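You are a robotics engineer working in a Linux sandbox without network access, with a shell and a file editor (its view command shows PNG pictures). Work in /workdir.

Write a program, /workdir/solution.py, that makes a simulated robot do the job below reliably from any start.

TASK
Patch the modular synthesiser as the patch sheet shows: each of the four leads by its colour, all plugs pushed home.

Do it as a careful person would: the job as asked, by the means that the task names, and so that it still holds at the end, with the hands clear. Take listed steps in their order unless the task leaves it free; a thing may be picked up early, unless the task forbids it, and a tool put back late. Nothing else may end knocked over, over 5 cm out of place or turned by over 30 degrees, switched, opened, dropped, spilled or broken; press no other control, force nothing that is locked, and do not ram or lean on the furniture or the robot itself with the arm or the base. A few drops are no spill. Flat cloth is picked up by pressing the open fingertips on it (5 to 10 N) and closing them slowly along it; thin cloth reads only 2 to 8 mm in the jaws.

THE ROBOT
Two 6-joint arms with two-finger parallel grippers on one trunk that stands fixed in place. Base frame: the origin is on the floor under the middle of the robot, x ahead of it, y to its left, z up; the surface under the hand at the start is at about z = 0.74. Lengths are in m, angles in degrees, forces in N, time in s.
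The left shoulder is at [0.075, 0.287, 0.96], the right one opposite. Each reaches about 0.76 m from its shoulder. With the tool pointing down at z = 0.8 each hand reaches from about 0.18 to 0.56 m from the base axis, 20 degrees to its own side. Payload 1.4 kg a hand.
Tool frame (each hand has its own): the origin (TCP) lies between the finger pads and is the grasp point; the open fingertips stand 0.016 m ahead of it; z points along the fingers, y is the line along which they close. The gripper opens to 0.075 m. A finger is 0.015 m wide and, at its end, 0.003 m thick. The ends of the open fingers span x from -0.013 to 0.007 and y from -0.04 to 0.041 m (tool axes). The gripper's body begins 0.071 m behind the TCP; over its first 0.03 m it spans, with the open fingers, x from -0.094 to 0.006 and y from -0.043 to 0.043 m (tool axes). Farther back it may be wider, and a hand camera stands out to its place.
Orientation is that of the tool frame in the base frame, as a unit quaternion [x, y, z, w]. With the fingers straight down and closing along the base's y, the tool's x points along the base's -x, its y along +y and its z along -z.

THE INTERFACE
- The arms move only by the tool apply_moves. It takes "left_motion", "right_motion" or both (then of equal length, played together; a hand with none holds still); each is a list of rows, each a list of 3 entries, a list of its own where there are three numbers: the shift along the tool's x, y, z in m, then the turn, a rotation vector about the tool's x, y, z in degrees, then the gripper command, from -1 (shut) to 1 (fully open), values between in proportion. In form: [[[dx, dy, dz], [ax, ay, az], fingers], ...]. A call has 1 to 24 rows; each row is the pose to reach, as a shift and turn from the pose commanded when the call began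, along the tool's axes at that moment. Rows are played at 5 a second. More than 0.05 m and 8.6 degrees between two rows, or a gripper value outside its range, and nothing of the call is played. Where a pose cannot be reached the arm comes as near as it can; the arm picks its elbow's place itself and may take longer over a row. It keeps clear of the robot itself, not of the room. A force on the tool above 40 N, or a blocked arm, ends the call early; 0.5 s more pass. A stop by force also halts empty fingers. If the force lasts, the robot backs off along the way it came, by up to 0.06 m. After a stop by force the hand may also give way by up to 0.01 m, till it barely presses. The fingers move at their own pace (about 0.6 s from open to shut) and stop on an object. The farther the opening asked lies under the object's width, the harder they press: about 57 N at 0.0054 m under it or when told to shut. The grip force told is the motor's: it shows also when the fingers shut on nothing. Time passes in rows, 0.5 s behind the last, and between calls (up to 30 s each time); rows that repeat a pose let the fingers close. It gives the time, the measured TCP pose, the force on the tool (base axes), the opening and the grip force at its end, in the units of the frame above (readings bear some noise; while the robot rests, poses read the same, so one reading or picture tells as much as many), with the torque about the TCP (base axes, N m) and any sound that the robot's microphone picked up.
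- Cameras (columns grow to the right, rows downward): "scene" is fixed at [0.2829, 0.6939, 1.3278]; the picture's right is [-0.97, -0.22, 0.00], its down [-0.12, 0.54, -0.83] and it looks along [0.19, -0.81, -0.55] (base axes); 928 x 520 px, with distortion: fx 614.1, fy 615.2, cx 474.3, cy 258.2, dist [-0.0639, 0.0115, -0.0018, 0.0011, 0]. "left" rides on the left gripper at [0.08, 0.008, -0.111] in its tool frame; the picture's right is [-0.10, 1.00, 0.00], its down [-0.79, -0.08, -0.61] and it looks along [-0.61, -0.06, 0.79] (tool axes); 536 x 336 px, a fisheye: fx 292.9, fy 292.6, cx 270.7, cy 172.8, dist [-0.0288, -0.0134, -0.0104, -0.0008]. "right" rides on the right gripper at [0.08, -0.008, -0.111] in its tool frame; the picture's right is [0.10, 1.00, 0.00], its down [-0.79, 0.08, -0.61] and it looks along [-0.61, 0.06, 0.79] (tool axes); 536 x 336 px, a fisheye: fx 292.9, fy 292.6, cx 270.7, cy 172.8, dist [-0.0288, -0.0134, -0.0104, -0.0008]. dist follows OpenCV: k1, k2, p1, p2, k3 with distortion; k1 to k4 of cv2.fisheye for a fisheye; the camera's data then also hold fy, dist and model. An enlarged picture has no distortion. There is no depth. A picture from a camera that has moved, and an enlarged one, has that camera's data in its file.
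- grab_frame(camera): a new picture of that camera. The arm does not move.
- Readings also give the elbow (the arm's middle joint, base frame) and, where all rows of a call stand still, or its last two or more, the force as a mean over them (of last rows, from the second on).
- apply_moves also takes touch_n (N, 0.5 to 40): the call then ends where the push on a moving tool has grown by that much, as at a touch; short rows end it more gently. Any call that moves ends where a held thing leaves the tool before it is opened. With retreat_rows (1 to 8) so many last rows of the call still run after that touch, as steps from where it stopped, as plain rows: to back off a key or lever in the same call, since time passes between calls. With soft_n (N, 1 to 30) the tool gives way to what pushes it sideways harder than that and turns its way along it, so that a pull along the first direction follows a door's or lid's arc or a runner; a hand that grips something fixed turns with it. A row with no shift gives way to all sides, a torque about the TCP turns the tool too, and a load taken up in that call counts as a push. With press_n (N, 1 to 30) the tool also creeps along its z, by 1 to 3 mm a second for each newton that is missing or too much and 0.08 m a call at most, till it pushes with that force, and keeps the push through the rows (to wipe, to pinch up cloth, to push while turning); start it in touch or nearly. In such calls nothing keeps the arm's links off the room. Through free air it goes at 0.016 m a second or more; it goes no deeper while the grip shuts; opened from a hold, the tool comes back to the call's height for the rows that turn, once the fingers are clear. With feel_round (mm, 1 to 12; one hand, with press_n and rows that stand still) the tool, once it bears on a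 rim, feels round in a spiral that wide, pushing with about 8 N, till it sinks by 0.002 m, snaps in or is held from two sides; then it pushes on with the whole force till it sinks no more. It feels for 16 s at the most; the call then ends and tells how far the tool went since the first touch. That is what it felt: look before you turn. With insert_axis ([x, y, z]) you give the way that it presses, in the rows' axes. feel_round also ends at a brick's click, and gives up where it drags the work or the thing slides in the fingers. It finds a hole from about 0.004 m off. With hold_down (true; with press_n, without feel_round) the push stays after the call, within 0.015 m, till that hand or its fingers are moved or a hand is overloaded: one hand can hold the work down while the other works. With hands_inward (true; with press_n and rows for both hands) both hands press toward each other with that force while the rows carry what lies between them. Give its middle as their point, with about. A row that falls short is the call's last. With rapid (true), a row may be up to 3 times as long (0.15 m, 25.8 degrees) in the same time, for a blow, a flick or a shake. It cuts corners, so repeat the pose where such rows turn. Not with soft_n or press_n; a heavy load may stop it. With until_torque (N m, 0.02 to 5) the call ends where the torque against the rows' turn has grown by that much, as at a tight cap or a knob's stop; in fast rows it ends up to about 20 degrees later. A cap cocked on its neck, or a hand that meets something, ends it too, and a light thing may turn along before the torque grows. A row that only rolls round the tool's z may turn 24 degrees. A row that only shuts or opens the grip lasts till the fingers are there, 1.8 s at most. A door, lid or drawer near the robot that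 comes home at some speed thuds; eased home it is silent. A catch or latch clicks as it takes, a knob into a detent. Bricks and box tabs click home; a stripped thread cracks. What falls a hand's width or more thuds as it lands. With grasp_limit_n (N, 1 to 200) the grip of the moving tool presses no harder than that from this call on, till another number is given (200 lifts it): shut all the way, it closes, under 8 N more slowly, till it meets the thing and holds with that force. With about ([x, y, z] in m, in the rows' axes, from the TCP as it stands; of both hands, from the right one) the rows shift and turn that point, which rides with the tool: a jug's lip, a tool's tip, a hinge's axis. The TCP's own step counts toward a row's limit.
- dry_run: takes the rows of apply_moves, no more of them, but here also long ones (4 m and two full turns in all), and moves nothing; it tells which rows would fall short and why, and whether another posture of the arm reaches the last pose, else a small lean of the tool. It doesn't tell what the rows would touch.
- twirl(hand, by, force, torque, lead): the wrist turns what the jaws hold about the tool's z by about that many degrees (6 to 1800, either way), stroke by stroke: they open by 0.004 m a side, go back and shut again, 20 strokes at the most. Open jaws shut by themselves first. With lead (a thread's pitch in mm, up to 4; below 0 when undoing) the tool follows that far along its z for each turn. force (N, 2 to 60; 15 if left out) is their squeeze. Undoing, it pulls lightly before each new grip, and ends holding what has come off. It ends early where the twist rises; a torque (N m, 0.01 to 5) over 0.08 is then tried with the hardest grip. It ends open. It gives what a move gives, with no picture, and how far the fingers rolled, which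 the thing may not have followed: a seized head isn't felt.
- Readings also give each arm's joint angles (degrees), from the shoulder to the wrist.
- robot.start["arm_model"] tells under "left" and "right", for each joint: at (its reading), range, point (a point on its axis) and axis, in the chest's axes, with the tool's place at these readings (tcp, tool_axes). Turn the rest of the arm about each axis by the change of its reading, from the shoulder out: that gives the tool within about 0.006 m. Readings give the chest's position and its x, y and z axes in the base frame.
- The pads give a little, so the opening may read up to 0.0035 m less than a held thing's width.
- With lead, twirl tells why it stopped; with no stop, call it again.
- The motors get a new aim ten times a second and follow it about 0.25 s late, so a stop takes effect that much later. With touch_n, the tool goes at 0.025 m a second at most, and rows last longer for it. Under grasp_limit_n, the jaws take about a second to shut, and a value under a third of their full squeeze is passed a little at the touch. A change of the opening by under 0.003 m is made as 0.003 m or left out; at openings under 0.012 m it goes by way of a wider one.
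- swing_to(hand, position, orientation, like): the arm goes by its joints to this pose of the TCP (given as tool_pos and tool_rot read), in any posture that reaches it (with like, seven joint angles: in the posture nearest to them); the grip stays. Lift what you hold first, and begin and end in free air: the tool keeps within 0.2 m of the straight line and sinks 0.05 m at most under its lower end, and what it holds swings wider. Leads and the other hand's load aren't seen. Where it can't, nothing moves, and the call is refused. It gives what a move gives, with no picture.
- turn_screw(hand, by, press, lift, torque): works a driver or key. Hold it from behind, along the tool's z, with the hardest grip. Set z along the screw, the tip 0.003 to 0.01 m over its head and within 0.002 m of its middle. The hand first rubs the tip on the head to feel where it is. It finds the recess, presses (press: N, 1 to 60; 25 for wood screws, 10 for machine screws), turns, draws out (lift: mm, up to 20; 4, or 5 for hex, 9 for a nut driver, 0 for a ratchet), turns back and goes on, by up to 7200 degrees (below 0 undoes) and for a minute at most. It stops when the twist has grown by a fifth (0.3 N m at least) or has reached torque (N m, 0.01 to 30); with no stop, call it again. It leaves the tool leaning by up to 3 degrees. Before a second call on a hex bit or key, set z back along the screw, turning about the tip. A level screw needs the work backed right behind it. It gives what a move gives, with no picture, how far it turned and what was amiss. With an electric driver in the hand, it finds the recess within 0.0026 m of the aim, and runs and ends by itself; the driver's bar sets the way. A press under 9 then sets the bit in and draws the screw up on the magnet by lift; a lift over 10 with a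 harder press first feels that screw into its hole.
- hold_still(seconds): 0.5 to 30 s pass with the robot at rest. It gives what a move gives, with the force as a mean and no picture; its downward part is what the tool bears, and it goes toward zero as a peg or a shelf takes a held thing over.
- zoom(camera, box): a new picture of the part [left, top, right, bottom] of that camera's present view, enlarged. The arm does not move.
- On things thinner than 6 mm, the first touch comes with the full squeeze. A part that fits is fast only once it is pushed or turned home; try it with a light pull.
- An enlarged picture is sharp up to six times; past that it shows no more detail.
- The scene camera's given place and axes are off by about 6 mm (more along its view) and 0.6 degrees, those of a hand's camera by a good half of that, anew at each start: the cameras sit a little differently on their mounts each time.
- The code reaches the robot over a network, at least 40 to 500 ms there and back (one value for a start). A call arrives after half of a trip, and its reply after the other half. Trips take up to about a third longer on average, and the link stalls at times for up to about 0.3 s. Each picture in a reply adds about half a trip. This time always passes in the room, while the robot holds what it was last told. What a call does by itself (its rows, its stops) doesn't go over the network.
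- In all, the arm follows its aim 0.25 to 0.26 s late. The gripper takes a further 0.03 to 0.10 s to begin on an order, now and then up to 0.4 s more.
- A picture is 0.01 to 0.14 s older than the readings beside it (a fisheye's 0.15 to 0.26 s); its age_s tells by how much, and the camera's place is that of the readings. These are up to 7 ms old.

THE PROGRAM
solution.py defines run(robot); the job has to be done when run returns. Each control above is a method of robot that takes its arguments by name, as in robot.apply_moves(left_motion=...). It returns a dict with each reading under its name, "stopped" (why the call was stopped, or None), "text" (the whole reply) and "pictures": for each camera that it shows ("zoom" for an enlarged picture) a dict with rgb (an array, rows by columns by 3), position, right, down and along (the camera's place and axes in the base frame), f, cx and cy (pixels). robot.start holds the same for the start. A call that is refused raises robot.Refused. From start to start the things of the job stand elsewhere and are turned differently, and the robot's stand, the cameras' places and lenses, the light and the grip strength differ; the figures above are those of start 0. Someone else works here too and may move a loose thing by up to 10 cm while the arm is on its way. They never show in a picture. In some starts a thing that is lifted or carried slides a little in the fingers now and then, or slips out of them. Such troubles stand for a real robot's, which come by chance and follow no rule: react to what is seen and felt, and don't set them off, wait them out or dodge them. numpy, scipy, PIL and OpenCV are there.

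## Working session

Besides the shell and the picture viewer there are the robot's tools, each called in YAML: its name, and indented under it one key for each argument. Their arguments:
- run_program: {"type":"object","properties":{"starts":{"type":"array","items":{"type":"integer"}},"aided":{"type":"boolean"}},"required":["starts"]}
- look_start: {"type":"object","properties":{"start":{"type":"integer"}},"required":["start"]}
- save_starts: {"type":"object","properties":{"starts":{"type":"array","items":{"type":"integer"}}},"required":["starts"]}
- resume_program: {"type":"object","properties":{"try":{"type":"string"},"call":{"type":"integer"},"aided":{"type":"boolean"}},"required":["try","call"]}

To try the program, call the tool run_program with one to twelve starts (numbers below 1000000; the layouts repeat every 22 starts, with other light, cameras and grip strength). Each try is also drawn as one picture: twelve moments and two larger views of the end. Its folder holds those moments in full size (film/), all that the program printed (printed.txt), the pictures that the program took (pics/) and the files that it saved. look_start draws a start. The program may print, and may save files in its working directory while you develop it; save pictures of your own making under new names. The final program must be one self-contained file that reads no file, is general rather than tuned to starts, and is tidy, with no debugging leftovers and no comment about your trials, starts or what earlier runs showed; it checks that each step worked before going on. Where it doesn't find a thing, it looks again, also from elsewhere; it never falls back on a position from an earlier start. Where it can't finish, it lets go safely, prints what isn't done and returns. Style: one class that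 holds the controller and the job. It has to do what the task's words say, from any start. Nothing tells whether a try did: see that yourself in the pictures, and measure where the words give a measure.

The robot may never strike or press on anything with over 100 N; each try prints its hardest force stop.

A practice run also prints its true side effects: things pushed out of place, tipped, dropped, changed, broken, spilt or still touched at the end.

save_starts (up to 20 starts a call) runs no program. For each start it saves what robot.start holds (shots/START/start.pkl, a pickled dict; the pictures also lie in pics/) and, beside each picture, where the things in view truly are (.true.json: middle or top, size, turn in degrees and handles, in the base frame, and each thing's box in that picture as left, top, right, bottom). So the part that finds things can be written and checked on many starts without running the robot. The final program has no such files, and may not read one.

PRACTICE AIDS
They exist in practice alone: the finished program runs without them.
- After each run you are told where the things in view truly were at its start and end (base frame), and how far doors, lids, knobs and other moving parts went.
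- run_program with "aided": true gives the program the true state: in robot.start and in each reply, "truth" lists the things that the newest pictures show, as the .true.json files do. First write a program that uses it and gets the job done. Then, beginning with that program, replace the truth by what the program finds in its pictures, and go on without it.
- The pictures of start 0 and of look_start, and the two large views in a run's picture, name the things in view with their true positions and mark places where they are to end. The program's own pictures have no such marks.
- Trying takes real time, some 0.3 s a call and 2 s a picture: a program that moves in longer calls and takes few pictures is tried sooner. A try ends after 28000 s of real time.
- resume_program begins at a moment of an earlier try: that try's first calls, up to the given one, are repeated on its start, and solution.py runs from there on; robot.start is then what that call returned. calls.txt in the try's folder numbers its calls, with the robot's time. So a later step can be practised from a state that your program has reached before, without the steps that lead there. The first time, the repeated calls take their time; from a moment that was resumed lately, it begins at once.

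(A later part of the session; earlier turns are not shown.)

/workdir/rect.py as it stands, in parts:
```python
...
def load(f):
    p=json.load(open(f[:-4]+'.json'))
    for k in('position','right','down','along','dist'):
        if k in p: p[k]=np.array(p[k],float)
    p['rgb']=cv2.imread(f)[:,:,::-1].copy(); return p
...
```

```bash
cd /workdir; cat kin.py dev.py tv.py mont.py rect.py solution.py; cat t2.py
```

```text
import numpy as np, pickle
from scipy.spatial.transform import Rotation as Ro
def tool_R(yaw, pitch, roll=0):
    return Ro.from_euler('z',yaw,degrees=True).as_matrix()@Ro.from_euler('y',-pitch,degrees=True).as_matrix()@np.diag([-1.,1,-1])@Ro.from_euler('z',roll,degrees=True).as_matrix()
def rot(a,t):
    K=np.array([[0,-a[2],a[1]],[a[2],0,-a[0]],[-a[1],a[0],0]]);return np.eye(3)+np.sin(t)*K+(1-np.cos(t))*K@K
class Kin:
    def __init__(s,m,chest=(0,0,0.96)):
        idx=[0,1,3,4,5,6]
        s.at=np.radians(np.array(m['at'])[idx]); s.rng=np.radians(np.array(m['range'])[idx])
        s.P=np.array(m['point'])[idx]+chest; s.A=np.array(m['axis'])[idx]; s.A/=np.linalg.norm(s.A,axis=1)[:,None]
        s.tcp=np.array(m['tcp'])+chest; s.R=np.array(m['tool_axes']).T
    def fk(s,q):
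        R=np.eye(3);t=np.zeros(3);P=[];A=[]
        for i in range(6):
            P.append(R@s.P[i]+t);A.append(R@s.A[i])
            r=rot(s.A[i],q[i]-s.at[i]); t=t+R@(s.P[i]-r@s.P[i]); R=R@r
        return R@s.tcp+t,R@s.R,np.array(P),np.array(A)
    def ik(s,p,R,q=None,it=60):
        q=s.at.copy() if q is None else q.copy()
        for _ in range(it):
            pp,RR,P,A=s.fk(q)
            e=np.r_[p-pp,0.2*Ro.from_matrix(R@RR.T).as_rotvec()]
            if np.linalg.norm(e)<1e-4: break
            J=np.vstack([np.cross(A,pp-P).T,0.2*A.T])
            dq=J.T@np.linalg.solve(J@J.T+1e-4*np.eye(6),e)
            dq*=min(1,0.4/np.abs(dq).max())
            q=np.clip(q+dq,s.rng[:,0],s.rng[:,1])
        return q,np.linalg.norm(e)
if __name__=='__main__':
    st=pickle.load(open('shots/0/start.pkl','rb'))
    k=Kin(st['arm_model']['left'])
    print(k.fk(np.radians([11.8, 27.9, 87.8, 64.4, 90.1, 11.8]))[:2])
    kr=Kin(st['arm_model']['right'])
    q,e=kr.ik(np.array([0.5,-0.03,0.9]),tool_R(0,10));print(np.degrees(q),e)
    for z,yaw,pitch in [(0.755,0,0),(0.755,0,-30),(0.755,-30,-30),(0.755,-60,-30),(0.755,-90,-30),(0.755,90,-30),(0.82,0,0),(0.82,0,30),(0.82,0,45),(0.82,0,60),(0.82,-30,60)]:
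        print('z',z,'yaw',yaw,'pitch',pitch)
        for y in (0.3,0.2,0.1,0,-0.1,-0.2):
            row=''
            for x in np.arange(0.2,0.66,0.025):
                q,e=k.ik(np.array([x,y,z]),tool_R(yaw,pitch),it=30)
                row+=' %3d'%np.degrees(q[2]) if e<1e-3 else '   .'
            print('%5.2f'%y,row)
import numpy as np, pickle, os, sys, time
from scipy.spatial.transform import Rotation as Ro
from kin import *
np.set_printoptions(suppress=True,linewidth=200)
def proj(pic,P):
    P=np.atleast_2d(P)-pic['position']
    c=P@np.array([pic['right'],pic['down'],pic['along']]).T
    x=c[:,0]/c[:,2];y=c[:,1]/c[:,2];r=np.hypot(x,y)+1e-12
    d=pic.get('dist')
    if pic.get('model')=='fisheye':
        t=np.arctan2(np.hypot(c[:,0],c[:,1]),c[:,2]);td=t*(1+d[0]*t**2+d[1]*t**4+d[2]*t**6+d[3]*t**8);rr=np.hypot(c[:,0],c[:,1])+1e-12;x=c[:,0]/rr*td;y=c[:,1]/rr*td
    elif d is not None:
        k=1+d[0]*r**2+d[1]*r**4;x,y=x*k+2*d[2]*x*y+d[3]*(r*r+2*x*x),y*k+d[2]*(r*r+2*y*y)+2*d[3]*x*y
    return np.c_[pic['cx']+pic['f']*x,pic['cy']+pic.get('fy',pic['f'])*y]
class C:
    def __init__(s,robot):
        s.r=robot; s.last=robot.start
        s.cmd={h:s.pose(h) for h in('left','right')}
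        s.g={'left':1,'right':1}
        s.scene=robot.start['pictures'].get('scene')
    def pose(s,h): return (np.array(s.last[h+'_tool_pos']),Ro.from_quat(s.last[h+'_tool_rot']).as_matrix())
    def go(s,h,p=None,R=None,g=None,step=0.03,hold=0,nmin=2,quiet=False,**kw):
        p0,R0=s.cmd[h]; p=p0 if p is None else np.array(p,float); R=R0 if R is None else R
        if g is not None: s.g[h]=g
        d=R0.T@(p-p0); rv=Ro.from_matrix(R0.T@R).as_rotvec(degrees=True)
        n=int(max(nmin,np.ceil(np.linalg.norm(d)/step),np.ceil(np.linalg.norm(rv)/7)))
        rows=[[list(d*k/n),list(rv*k/n),s.g[h]] for k in range(1,n+1)]
        rows+=[rows[-1]]*hold
        t=time.time()
        m=s.last=s.r.apply_moves(**{h+'_motion':rows},**kw)
        s.cmd[h]=(p,R)
        if not quiet: print(h,'t',m['time'],'real %.1f'%(time.time()-t),'pos',m[h+'_tool_pos'],'err',((np.array(m[h+'_tool_pos'])-p)*1000).round(1),(Ro.from_quat(m[h+'_tool_rot'])*Ro.from_matrix(R).inv()).as_rotvec(degrees=True).round(1),'F',m[h+'_force'],'w',m[h+'_width'],m[h+'_finger_force'],m['stopped'],s.extra(m))
        return m
    def extra(s,m):
        return [l for l in m['text'].split('\n') if not l.startswith(('time','left_','right_','chest','left joints','right joints'))]
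    def szoom(s,P,half=0.06):
        u=proj(s.scene,np.array(P))[0]; d=np.linalg.norm(np.array(P)-s.scene['position']); r=half*s.scene['f']/d
        return s.r.zoom(camera='scene',box=[int(u[0]-r),int(u[1]-r),int(u[0]+r),int(u[1]+r)])
    def plugs(s,m,col):
        return [t for t in m['truth'] if t['name']==col+' patch plug']
import pickle,glob,time,sys
exec(''.join(open(f).read() for f in sorted(glob.glob('/workdir/src/[0a-c]*.py'))))
np.set_printoptions(suppress=True,linewidth=200,precision=3)
def mkview(pic,state=None,hand=None):
    v=SimpleNamespace(rgb=pic['rgb'].astype(np.float32),f=pic['f'],centre=np.array([pic['cx'],pic['cy']]))
    R=Rotation.from_matrix(np.array([pic['right'],pic['down'],pic['along']]).T).as_matrix()
    v.pose=frame(pic['position'],R)
    if hand in('left','right'):
        v.T=frame(state[hand+'_tool_pos'],Rotation.from_quat(state[hand+'_tool_rot']).as_matrix())
        v.tool=inv(v.pose)@v.T
        v.clear=hand_mask(v,state[hand+'_width'])
    else: v.clear=np.ones(v.rgb.shape[:2],np.float32)
    return v
SY={5:(0.565,0.130,-3.0),6:(0.548,0.047,4.2),19:(0.523,-0.122,-3.0),14:(0.521,-0.0725,-1.4)}
import sys,glob
from PIL import Image, ImageDraw
def mont(files,out,cols=3,w=520):
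    ims=[Image.open(f).convert('RGB') for f in files]
    ims=[i.resize((w,int(i.height*w/i.width)),Image.LANCZOS) for i in ims]
    rows=[ims[i:i+cols] for i in range(0,len(ims),cols)]
    H=sum(max(i.height for i in r) for r in rows)
    o=Image.new('RGB',(w*cols,H));y=0;k=0;d=ImageDraw.Draw(o)
    for r in rows:
        for j,i in enumerate(r):
            o.paste(i,(j*w,y)); d.text((j*w+3,y+3),files[k].split('/')[-1][:-4],fill=(255,0,255));k+=1
        y+=max(i.height for i in r)
    o.save(out)
if __name__=='__main__':
    run=sys.argv[1]; cols=int(sys.argv[2]); w=int(sys.argv[3])
    d=sorted(glob.glob(f'/workdir/runs/{run}*'))[-1]
    fs=[]
    for a in sys.argv[4:]:
        if '-' in a:
            lo,hi=map(int,a.split('-')); fs+=[f for f in sorted(glob.glob(d+'/pics/*.png'),key=lambda f:int(f.split('/')[-1].split('_')[0])) if lo<=int(f.split('/')[-1].split('_')[0])<=hi]
        elif a.isdigit(): fs+=sorted(glob.glob(d+'/pics/%03d_*.png'%int(a)))
        else: fs+=sorted(glob.glob(d+'/'+a))
    mont(fs,'/workdir/view/m.png',cols,w); print(len(fs))
import json,cv2,numpy as np
from dev import proj
def load(f):
    p=json.load(open(f[:-4]+'.json'))
    for k in('position','right','down','along','dist'):
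        if k in p: p[k]=np.array(p[k],float)
    p['rgb']=cv2.imread(f)[:,:,::-1].copy(); return p
def rectify(pic,O,U,V,w,h,res):
    u,v=np.meshgrid((np.arange(w)-(w-1)/2)*res,(np.arange(h)-(h-1)/2)*res)
    P=np.array(O)+u.reshape(-1,1)*U+v.reshape(-1,1)*V
    uv=proj(pic,P).astype(np.float32).reshape(h,w,2)
    return cv2.remap(pic['rgb'],uv[...,0],uv[...,1],cv2.INTER_CUBIC)
if __name__=='__main__':
    a=np.radians(-92);U=np.array([np.cos(a),np.sin(a),0]);V=np.array([np.sin(a),-np.cos(a),0])
    ims=[rectify(load(f'runs/004_start9/pics/00{i}_zoom.png'),[0.544,-0.087,0.798],U,V,1801,801,0.0002) for i in (4,5,6)]
    o=ims[1].copy()
    o[:,:600]=ims[2][:,:600]; o[:,1200:]=ims[0][:,1200:]
    cv2.imwrite('view/panel.png',o[:,:,::-1])
import sys; sys.path.insert(0,'/workdir')
from dev import *
def run(robot):
    c=C(robot); log=[]
    def snap(tag,h,box):
        m=robot.zoom(camera=h,box=box)
        log.append(dict(tag=tag,hand=h,pic=m['pictures']['zoom'],state={k:v for k,v in c.last.items() if k not in('pictures','truth')},cmd=dict(c.cmd),truth=m.get('truth')))
    park={'left':[0.24,0.36,1.0],'right':[0.24,-0.36,1.0]}
    for h in park: c.go(h,park[h],tool_R(0,0),quiet=True)
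    snap('scene','scene',[0,0,928,520])
    u=proj(c.scene,np.array([0.68,0,0.87]))[0]
    snap('sheet','scene',[max(0,int(u[0]-220)),max(0,int(u[1]-170)),min(928,int(u[0]+220)),min(520,int(u[1]+170))])
    for h,sg in(('left',1),('right',-1)):
        for i,(p,yaw,pitch) in enumerate([((0.33,0.12,0.98),0,0),((0.42,0.10,0.92),0,0),((0.42,0.14,0.90),-30,-10),((0.45,0.05,0.92),0,30),((0.48,0.10,0.90),-10,52),((0.48,-0.05,0.88),-25,52),((0.50,0.0,0.86),0,52),((0.48,0.10,0.90),-10,52),((0.40,0.10,1.02),-10,52),((0.38,0.2,0.92),-40,20),((0.32,0.1,0.93),0,-20)]):
            c.go(h,[p[0],sg*p[1],p[2]],tool_R(sg*yaw,pitch),hold=1,step=0.045,quiet=True)
            snap('panel',h,[100,0,440,336] if i in(0,1,2,3,8,9,10) else [140,0,400,260])
        c.go(h,[0.28,sg*0.07,0.86],tool_R(sg*10,-38),hold=1,quiet=True)
        snap('table',h,[100,0,440,336])
        for g in(1,0,-0.6):
            c.go(h,g=g,hold=3,quiet=True); snap('fingers',h,[175,70,365,230])
        c.go(h,park[h],tool_R(0,0),g=1,step=0.045,quiet=True)
    pickle.dump(dict(log=log,start=robot.start),open('log.pkl','wb'))
from tv import *
from kin import Kin
from scipy.optimize import least_squares
res=pickle.load(open('cal.pkl','rb'))
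for s in SY:
  for h in('left','right'):
    D=[r for r in res if r['s']==s and r['hand']==h and r['rings']>=5]
    if len(D)<5: continue
    k=Kin(D[0]['model'])
    def resid(x):
        out=[]
        for r in D:
            q=np.radians(np.array(r['q'])[[0,1,3,4,5,6]])
            p0,R0,_,_=k.fk(q); p1,R1,_,_=k.fk(q+x[:6])
            T=frame(p1,R1)@inv(frame(p0,R0))@r['T']
            C=T@inv(r['tool'])@frame(x[6:9],turn(x[9:12]))
            S=nudged(r['S'],[x[12],x[13],x[15],0,0,x[14]],r['S'][:3,3])
            Tm=S@inv(r['P'])@r['tool']; Tp=C@r['tool']
            o=offset(Tm,Tp,Tp[:3,3]); out.append(o)
        return np.array(out)
    sig=np.r_[[0.04]*6,[0.003]*3,[0.006]*3,0.0005,0.0005,0.005,0.0003]
    f=lambda x:np.r_[(resid(x)/np.r_[[0.0005]*3,[0.003]*3]).ravel(),x/sig]
    x=least_squares(f,np.zeros(16),x_scale=sig).x
    R=resid(x)
    print(s,h,len(D),'dq',np.degrees(x[:6]).round(1),'cam',(x[6:9]*1e3).round(1),np.degrees(x[9:12]).round(1),'rms',(R[:,:3].std(0)*1e3).round(2),np.degrees(R[:,3:].std(0)).round(2))
```

View /workdir/start0/pics/000_scene.png

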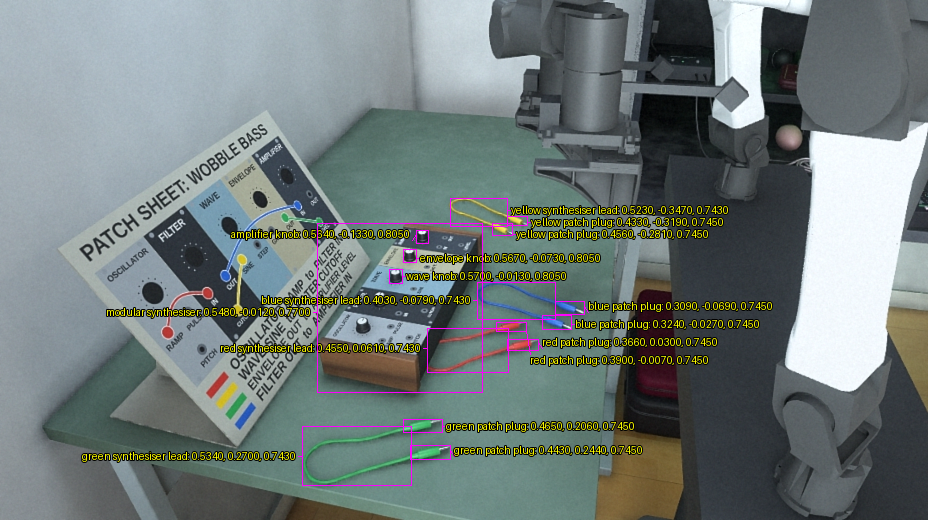

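```bash
cd /workdir; python mont.py 006_start5 4 380 1-16; python -c "
import json
print(json.dumps(json.load(open('shots/5/pics/000_scene.true.json')),indent=0)[:1500])" 2>&1 | tr -d '\n' | head -c 1800; ls shots/5 shots/5/pics; ls runs/005_start3 runs/005_start3/pics
```

```text
6
{"time_s": 0.0,"things": [{"name": "red synthesiser lead","centre": [0.408,0.205,0.743],"corners": [[0.35,0.164,0.745],[0.461,0.205,0.742],[0.445,0.24,0.742],[0.337,0.206,0.745]],"top_z": 0.745,"box": [428,362,531,389]},{"name": "red patch plug","centre": [0.314,0.199,0.745],"size": [0.011,0.011,0.048],"yaw": -73.0,"tilt": 90,"foot_top_z": [0.74,0.751],"box": [524,384,566,395]},{"name": "red patch plug","centre": [0.327,0.157,0.745],"size": [0.011,0.011,0.048],"yaw": -73.0,"tilt": 90,"foot_top_z": [0.74,0.751],"box": [530,368,569,379]},{"name": "yellow synthesiser lead","centre": [0.446,-0.12,0.743],"corners": [[0.498,-0.138,0.742],[0.499,-0.105,0.742],[0.379,-0.097,0.745],[0.378,-0.141,0.745]],"top_z": 0.745,"box": [519,288,593,308]},{"name": "yellow patch plug","centre": [0.355,-0.096,0.745],"size": [0.011,0.011,0.048],"yaw": -91.0,"tilt": 90,"foot_top_z": [0.74,0.751],"box": [583,304,612,313]},{"name": "yellow patch plug","centre": [0.354,-0.14,0.745],"size": [0.011,0.011,0.048],"yaw": -91.0,"tilt": 90,"foot_top_z": [0.74,0.751],"box": [593,296,621,305]},{"name": "green synthesiser lead","centre": [0.442,0.314,0.743],"corners": [[0.475,0.273,0.742],[0.493,0.307,0.742],[0.395,0.368,0.745],[0.373,0.33,0.745]],"top_z": 0.745,"box": [365,383,443,437]},{"name": "greeshots/5:
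pics
start.pkl

shots/5/pics:
000_left.json
000_left.png
000_left.true.json
000_right.json
000_right.png
000_right.true.json
000_scene.json
000_scene.png
000_scene.true.json
runs/005_start3:
calls.txt
film
film.png
pics
printed.txt
solution.py

runs/005_start3/pics:
000_left.json
000_left.png
000_right.json
000_right.png
000_scene.json
000_scene.png
004_zoom.json
004_zoom.png
007_zoom.json
007_zoom.png
012_zoom.json
012_zoom.png
013_scene.json
013_scene.png
015_scene.json
015_scene.png
017_scene.json
017_scene.png
019_scene.json
019_scene.png
021_scene.json
021_scene.png
023_zoom.json
023_zoom.png
024_zoom.json
024_zoom.png
025_zoom.json
025_zoom.png
028_zoom.json
028_zoom.png
029_zoom.json
029_zoom.png
031_zoom.json
031_zoom.png
032_zoom.json
032_zoom.png
034_zoom.json
034_zoom.png
035_zoom.json
035_zoom.png
038_zoom.json
038_zoom.png
040_scene.json
040_scene.png
041_zoom.json
041_zoom.png
```

```bash
cd /workdir; python mont.py 006_start5 4 400 1-40; cp view/m.png view/m1.png; python mont.py 005_start3 4 400 4 7 12 21 23-41; cat runs/005_start3/solution.py; cat runs/005_start3/printed.txt | cut -c1-260
```

```text
16
16
import sys; sys.path.insert(0,'/workdir')
from dev import *
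def run(robot):
    c=C(robot)
    pl=c.plugs(robot.start,'green')[0]; P=np.array(pl['centre']); yaw=pl['yaw']+90
    kn={t['name'].split()[0]:np.array(t['pivot']) for t in robot.start['truth'] if 'knob' in t['name']}
    a=np.radians(-93);U=np.array([np.cos(a),np.sin(a),0]);V=np.array([np.sin(a),-np.cos(a),0])
    O=np.array([0.537,-0.022,0.798])
    J=O-0.135*U+0.012*V
    R=tool_R(yaw,-38)
    back=np.array([np.cos(np.radians(yaw)),np.sin(np.radians(yaw)),0])
    P=P+0.007*back
    G=np.array([-0.008,0,0.012])
    c.go('left',P+[0,0,0.10]-R@G,R,g=-0.1)
    c.go('left',P+[0,0,0.02]-R@G,R)
    c.go('left',P+[0,0,0.004]-R@G,R,hold=1)
    robot.zoom(camera='left',box=[220,90,340,210])
    c.go('left',g=-1,hold=3)
    robot.zoom(camera='left',box=[220,90,340,210])
    c.go('left',P+[0,0,0.06]-R@G,R)
    R=tool_R(-3,52)
    c.go('left',[0.42,0.15,0.9],R)
    c.go('left',J+[-0.01,0,0.07],R)
    robot.zoom(camera='left',box=[150,20,390,260])
    for hh in (0.02,0.008,0.005,0.005,0.005):
        m=robot.grab_frame(camera='scene'); pl=max(c.plugs(m,'green'),key=lambda t:t['centre'][2]); print(pl)
        e=J+[0,0,0.024+hh]-pl['centre']
        c.go('left',c.cmd['left'][0]+e,hold=1)
    m=robot.zoom(camera='left',box=[150,20,390,260])
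    robot.zoom(camera='left',box=[225,70,325,170])
    m=c.szoom(J+[0,0,0.01],0.03);print(c.plugs(m,'green'))
    ax=R.T@np.array([0,0,-1.])
    for pn in (10,20,28):
        t=time.time()
        kw=dict(feel_round=3) if pn==10 else {}
        m=c.go('left',nmin=4,press_n=pn,insert_axis=list(ax),**kw)
        m=c.szoom(J+[0,0,0.01],0.03);print(c.plugs(m,'green'))
        robot.zoom(camera='left',box=[225,70,325,170])
    c.cmd['left']=c.pose('left')
    c.go('left',g=-0.55,hold=3)
    m=c.szoom(J+[0,0,0.01],0.03);print(c.plugs(m,'green'))
    c.go('left',c.cmd['left'][0]+[-0.06,0,0.04])
    m=robot.grab_frame(camera='scene');print(c.plugs(m,'green'))
    m=robot.zoom(camera='left',box=[150,20,390,260])
left t 2.2 real 1.3 pos [0.2755, 0.2701, 0.8602] err [-0.1 -0.5  0.8] [0.2 0.2 0.1] F [-1.6, -0.3, 0.0] w 0.0336 0.1 None []
left t 3.6 real 0.7 pos [0.2756, 0.2709, 0.7794] err [-0.   0.3  0. ] [0.  0.  0.1] F [-2.8, -0.5, 1.4] w 0.0336 0.0 None []
left t 4.9 real 0.7 pos [0.2757, 0.2701, 0.7658] err [ 0.1 -0.5  2.4] [ 0.1 -0.1 -0. ] F [0.1, 1.5, 2.9] w 0.0336 0.1 None []
left t 7.4 real 2.1 pos [0.276, 0.2682, 0.7655] err [ 0.4 -2.4  2.1] [-0.3 -0.3  0.4] F [1.0, -0.2, 0.7] w 0.0096 54.8 None []
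left t 8.9 real 1.8 pos [0.2743, 0.2692, 0.8148] err [-1.3 -1.4 -4.6] [-0.1 -0.3  0. ] F [2.5, 0.3, -1.9] w 0.0096 55.1 None []
left t 12.5 real 6.0 pos [0.4202, 0.1492, 0.9001] err [ 0.2 -0.8  0.1] [-0.2  0.3  0.3] F [0.7, 0.1, 0.6] w 0.0096 54.7 None []
left t 14.0 real 3.3 pos [0.5216, 0.1136, 0.8649] err [-0.5  0.2 -3.1] [0.2 0.  0. ] F [-3.3, 0.5, -0.4] w 0.0096 54.3 None []
{'name': 'green patch plug', 'centre': [0.529, 0.108, 0.865], 'size': [0.011, 0.011, 0.048], 'yaw': -91.0, 'tilt': 2, 'foot_top_z': [0.841, 0.89]}
left t 16.1 real 3.0 pos [0.5256, 0.1189, 0.8469] err [0.4 0.  1.9] [ 0.  -0.2  0.1] F [0.1, -0.2, -0.1] w 0.0096 54.6 None []
{'name': 'green patch plug', 'centre': [0.533, 0.114, 0.847], 'size': [0.011, 0.011, 0.048], 'yaw': -91.0, 'tilt': 2, 'foot_top_z': [0.823, 0.872]}
left t 17.8 real 3.0 pos [0.5245, 0.1188, 0.8286] err [0.3 0.5 0.6] [0.2 0.  0. ] F [-0.3, 0.4, 0.0] w 0.0096 55.0 None []
{'name': 'green patch plug', 'centre': [0.532, 0.114, 0.829], 'size': [0.011, 0.011, 0.048], 'yaw': -91.0, 'tilt': 2, 'foot_top_z': [0.805, 0.853]}
left t 19.4 real 2.5 pos [0.5245, 0.1182, 0.827] err [0.2 0.4 1. ] [ 0.1 -0.  -0. ] F [-0.3, 0.4, 0.7] w 0.0096 54.8 None []
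{'name': 'green patch plug', 'centre': [0.532, 0.114, 0.827], 'size': [0.011, 0.011, 0.048], 'yaw': -91.0, 'tilt': 2, 'foot_top_z': [0.803, 0.852]}
left t 21.1 real 1.5 pos [0.5243, 0.1177, 0.827] err [-0.1  0.5  1. ] [ 0.1 -0.  -0. ] F [0.6, 0.2, -0.1] w 0.0096 55.1 None []
{'name': 'green patch plug', 'centre': [0.532, 0.114, 0.827], 'size': [0.011, 0.011, 0.048], 'yaw': -91.0, 'tilt': 2, 'foot_top_z': [0.803, 0.851]}
left t 22.8 real 2.1 pos [0.5243, 0.1178, 0.8265] err [-0.2  1.1  0.5] [ 0.2  0.  -0.1] F [-1.2, -0.4, 0.5] w 0.0096 55.4 None []
[{'name': 'green patch plug', 'centre': [0.532, 0.114, 0.827], 'size': [0.011, 0.011, 0.048], 'yaw': -91.0, 'tilt': 2, 'foot_top_z': [0.802, 0.851]}, {'name': 'green patch plug', 'centre': [0.465, 0.107, 0.768], 'size': [0.011, 0.011, 0.048], 'yaw': -92.0, 'ti
left t 33.1 real 24.0 pos [0.523, 0.1165, 0.8128] err [ -1.5  -0.2 -13.2] [-0.1 -3.9  1.7] F [-0.6, -0.1, 1.3] w 0.0096 55.1 stopped in row 4 (left hand): it sank and bears again, or is held from two sides; the commanded pose is now the measured one ['the left
[{'name': 'green patch plug', 'centre': [0.531, 0.113, 0.814], 'size': [0.011, 0.011, 0.048], 'yaw': -89.0, 'tilt': 2, 'foot_top_z': [0.79, 0.839]}, {'name': 'green patch plug', 'centre': [0.465, 0.107, 0.768], 'size': [0.011, 0.011, 0.048], 'yaw': -93.0, 'til
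left t 35.4 real 3.7 pos [0.5239, 0.1168, 0.8099] err [ -0.6   0.1 -16.1] [ 1.  -5.2  2. ] F [-13.9, 3.2, 13.8] w 0.0096 55.1 None []
[{'name': 'green patch plug', 'centre': [0.531, 0.113, 0.813], 'size': [0.011, 0.011, 0.048], 'yaw': -89.0, 'tilt': 3, 'foot_top_z': [0.789, 0.837]}, {'name': 'green patch plug', 'centre': [0.465, 0.107, 0.768], 'size': [0.011, 0.011, 0.048], 'yaw': -93.0, 'ti
left t 37.6 real 4.1 pos [0.5256, 0.1164, 0.8034] err [  1.1  -0.3 -22.6] [ 1.9 -6.5  2.7] F [-22.8, 4.5, 22.4] w 0.0096 54.8 None ['heard: snap']
[{'name': 'green patch plug', 'centre': [0.532, 0.113, 0.808], 'size': [0.011, 0.011, 0.048], 'yaw': -89.0, 'tilt': 1, 'foot_top_z': [0.784, 0.832]}, {'name': 'green patch plug', 'centre': [0.465, 0.108, 0.769], 'size': [0.011, 0.011, 0.048], 'yaw': -96.0, 'ti
left t 40.3 real 4.1 pos [0.537, 0.1136, 0.8009] err [11.4 -2.8 -2.5] [-2.2 -2.5 -0.4] F [-5.6, 1.6, 6.6] w 0.0168 0.5 None []
[{'name': 'green patch plug', 'centre': [0.533, 0.113, 0.808], 'size': [0.011, 0.011, 0.048], 'yaw': -91.0, 'tilt': 1, 'foot_top_z': [0.784, 0.832]}, {'name': 'green patch plug', 'centre': [0.465, 0.108, 0.769], 'size': [0.011, 0.011, 0.048], 'yaw': -98.0, 'ti
left t 42.0 real 1.8 pos [0.4689, 0.1193, 0.8146] err [  3.3   2.9 -28.8] [-2.2  2.5 -1.4] F [1.5, -1.7, -2.7] w 0.0166 0.0 None []
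[{'name': 'green patch plug', 'centre': [0.532, 0.113, 0.808], 'size': [0.011, 0.011, 0.048], 'yaw': -91.0, 'tilt': 1, 'foot_top_z': [0.784, 0.832]}, {'name': 'green patch plug', 'centre': [0.465, 0.108, 0.769], 'size': [0.011, 0.011, 0.048], 'yaw': -98.0, 'ti
```

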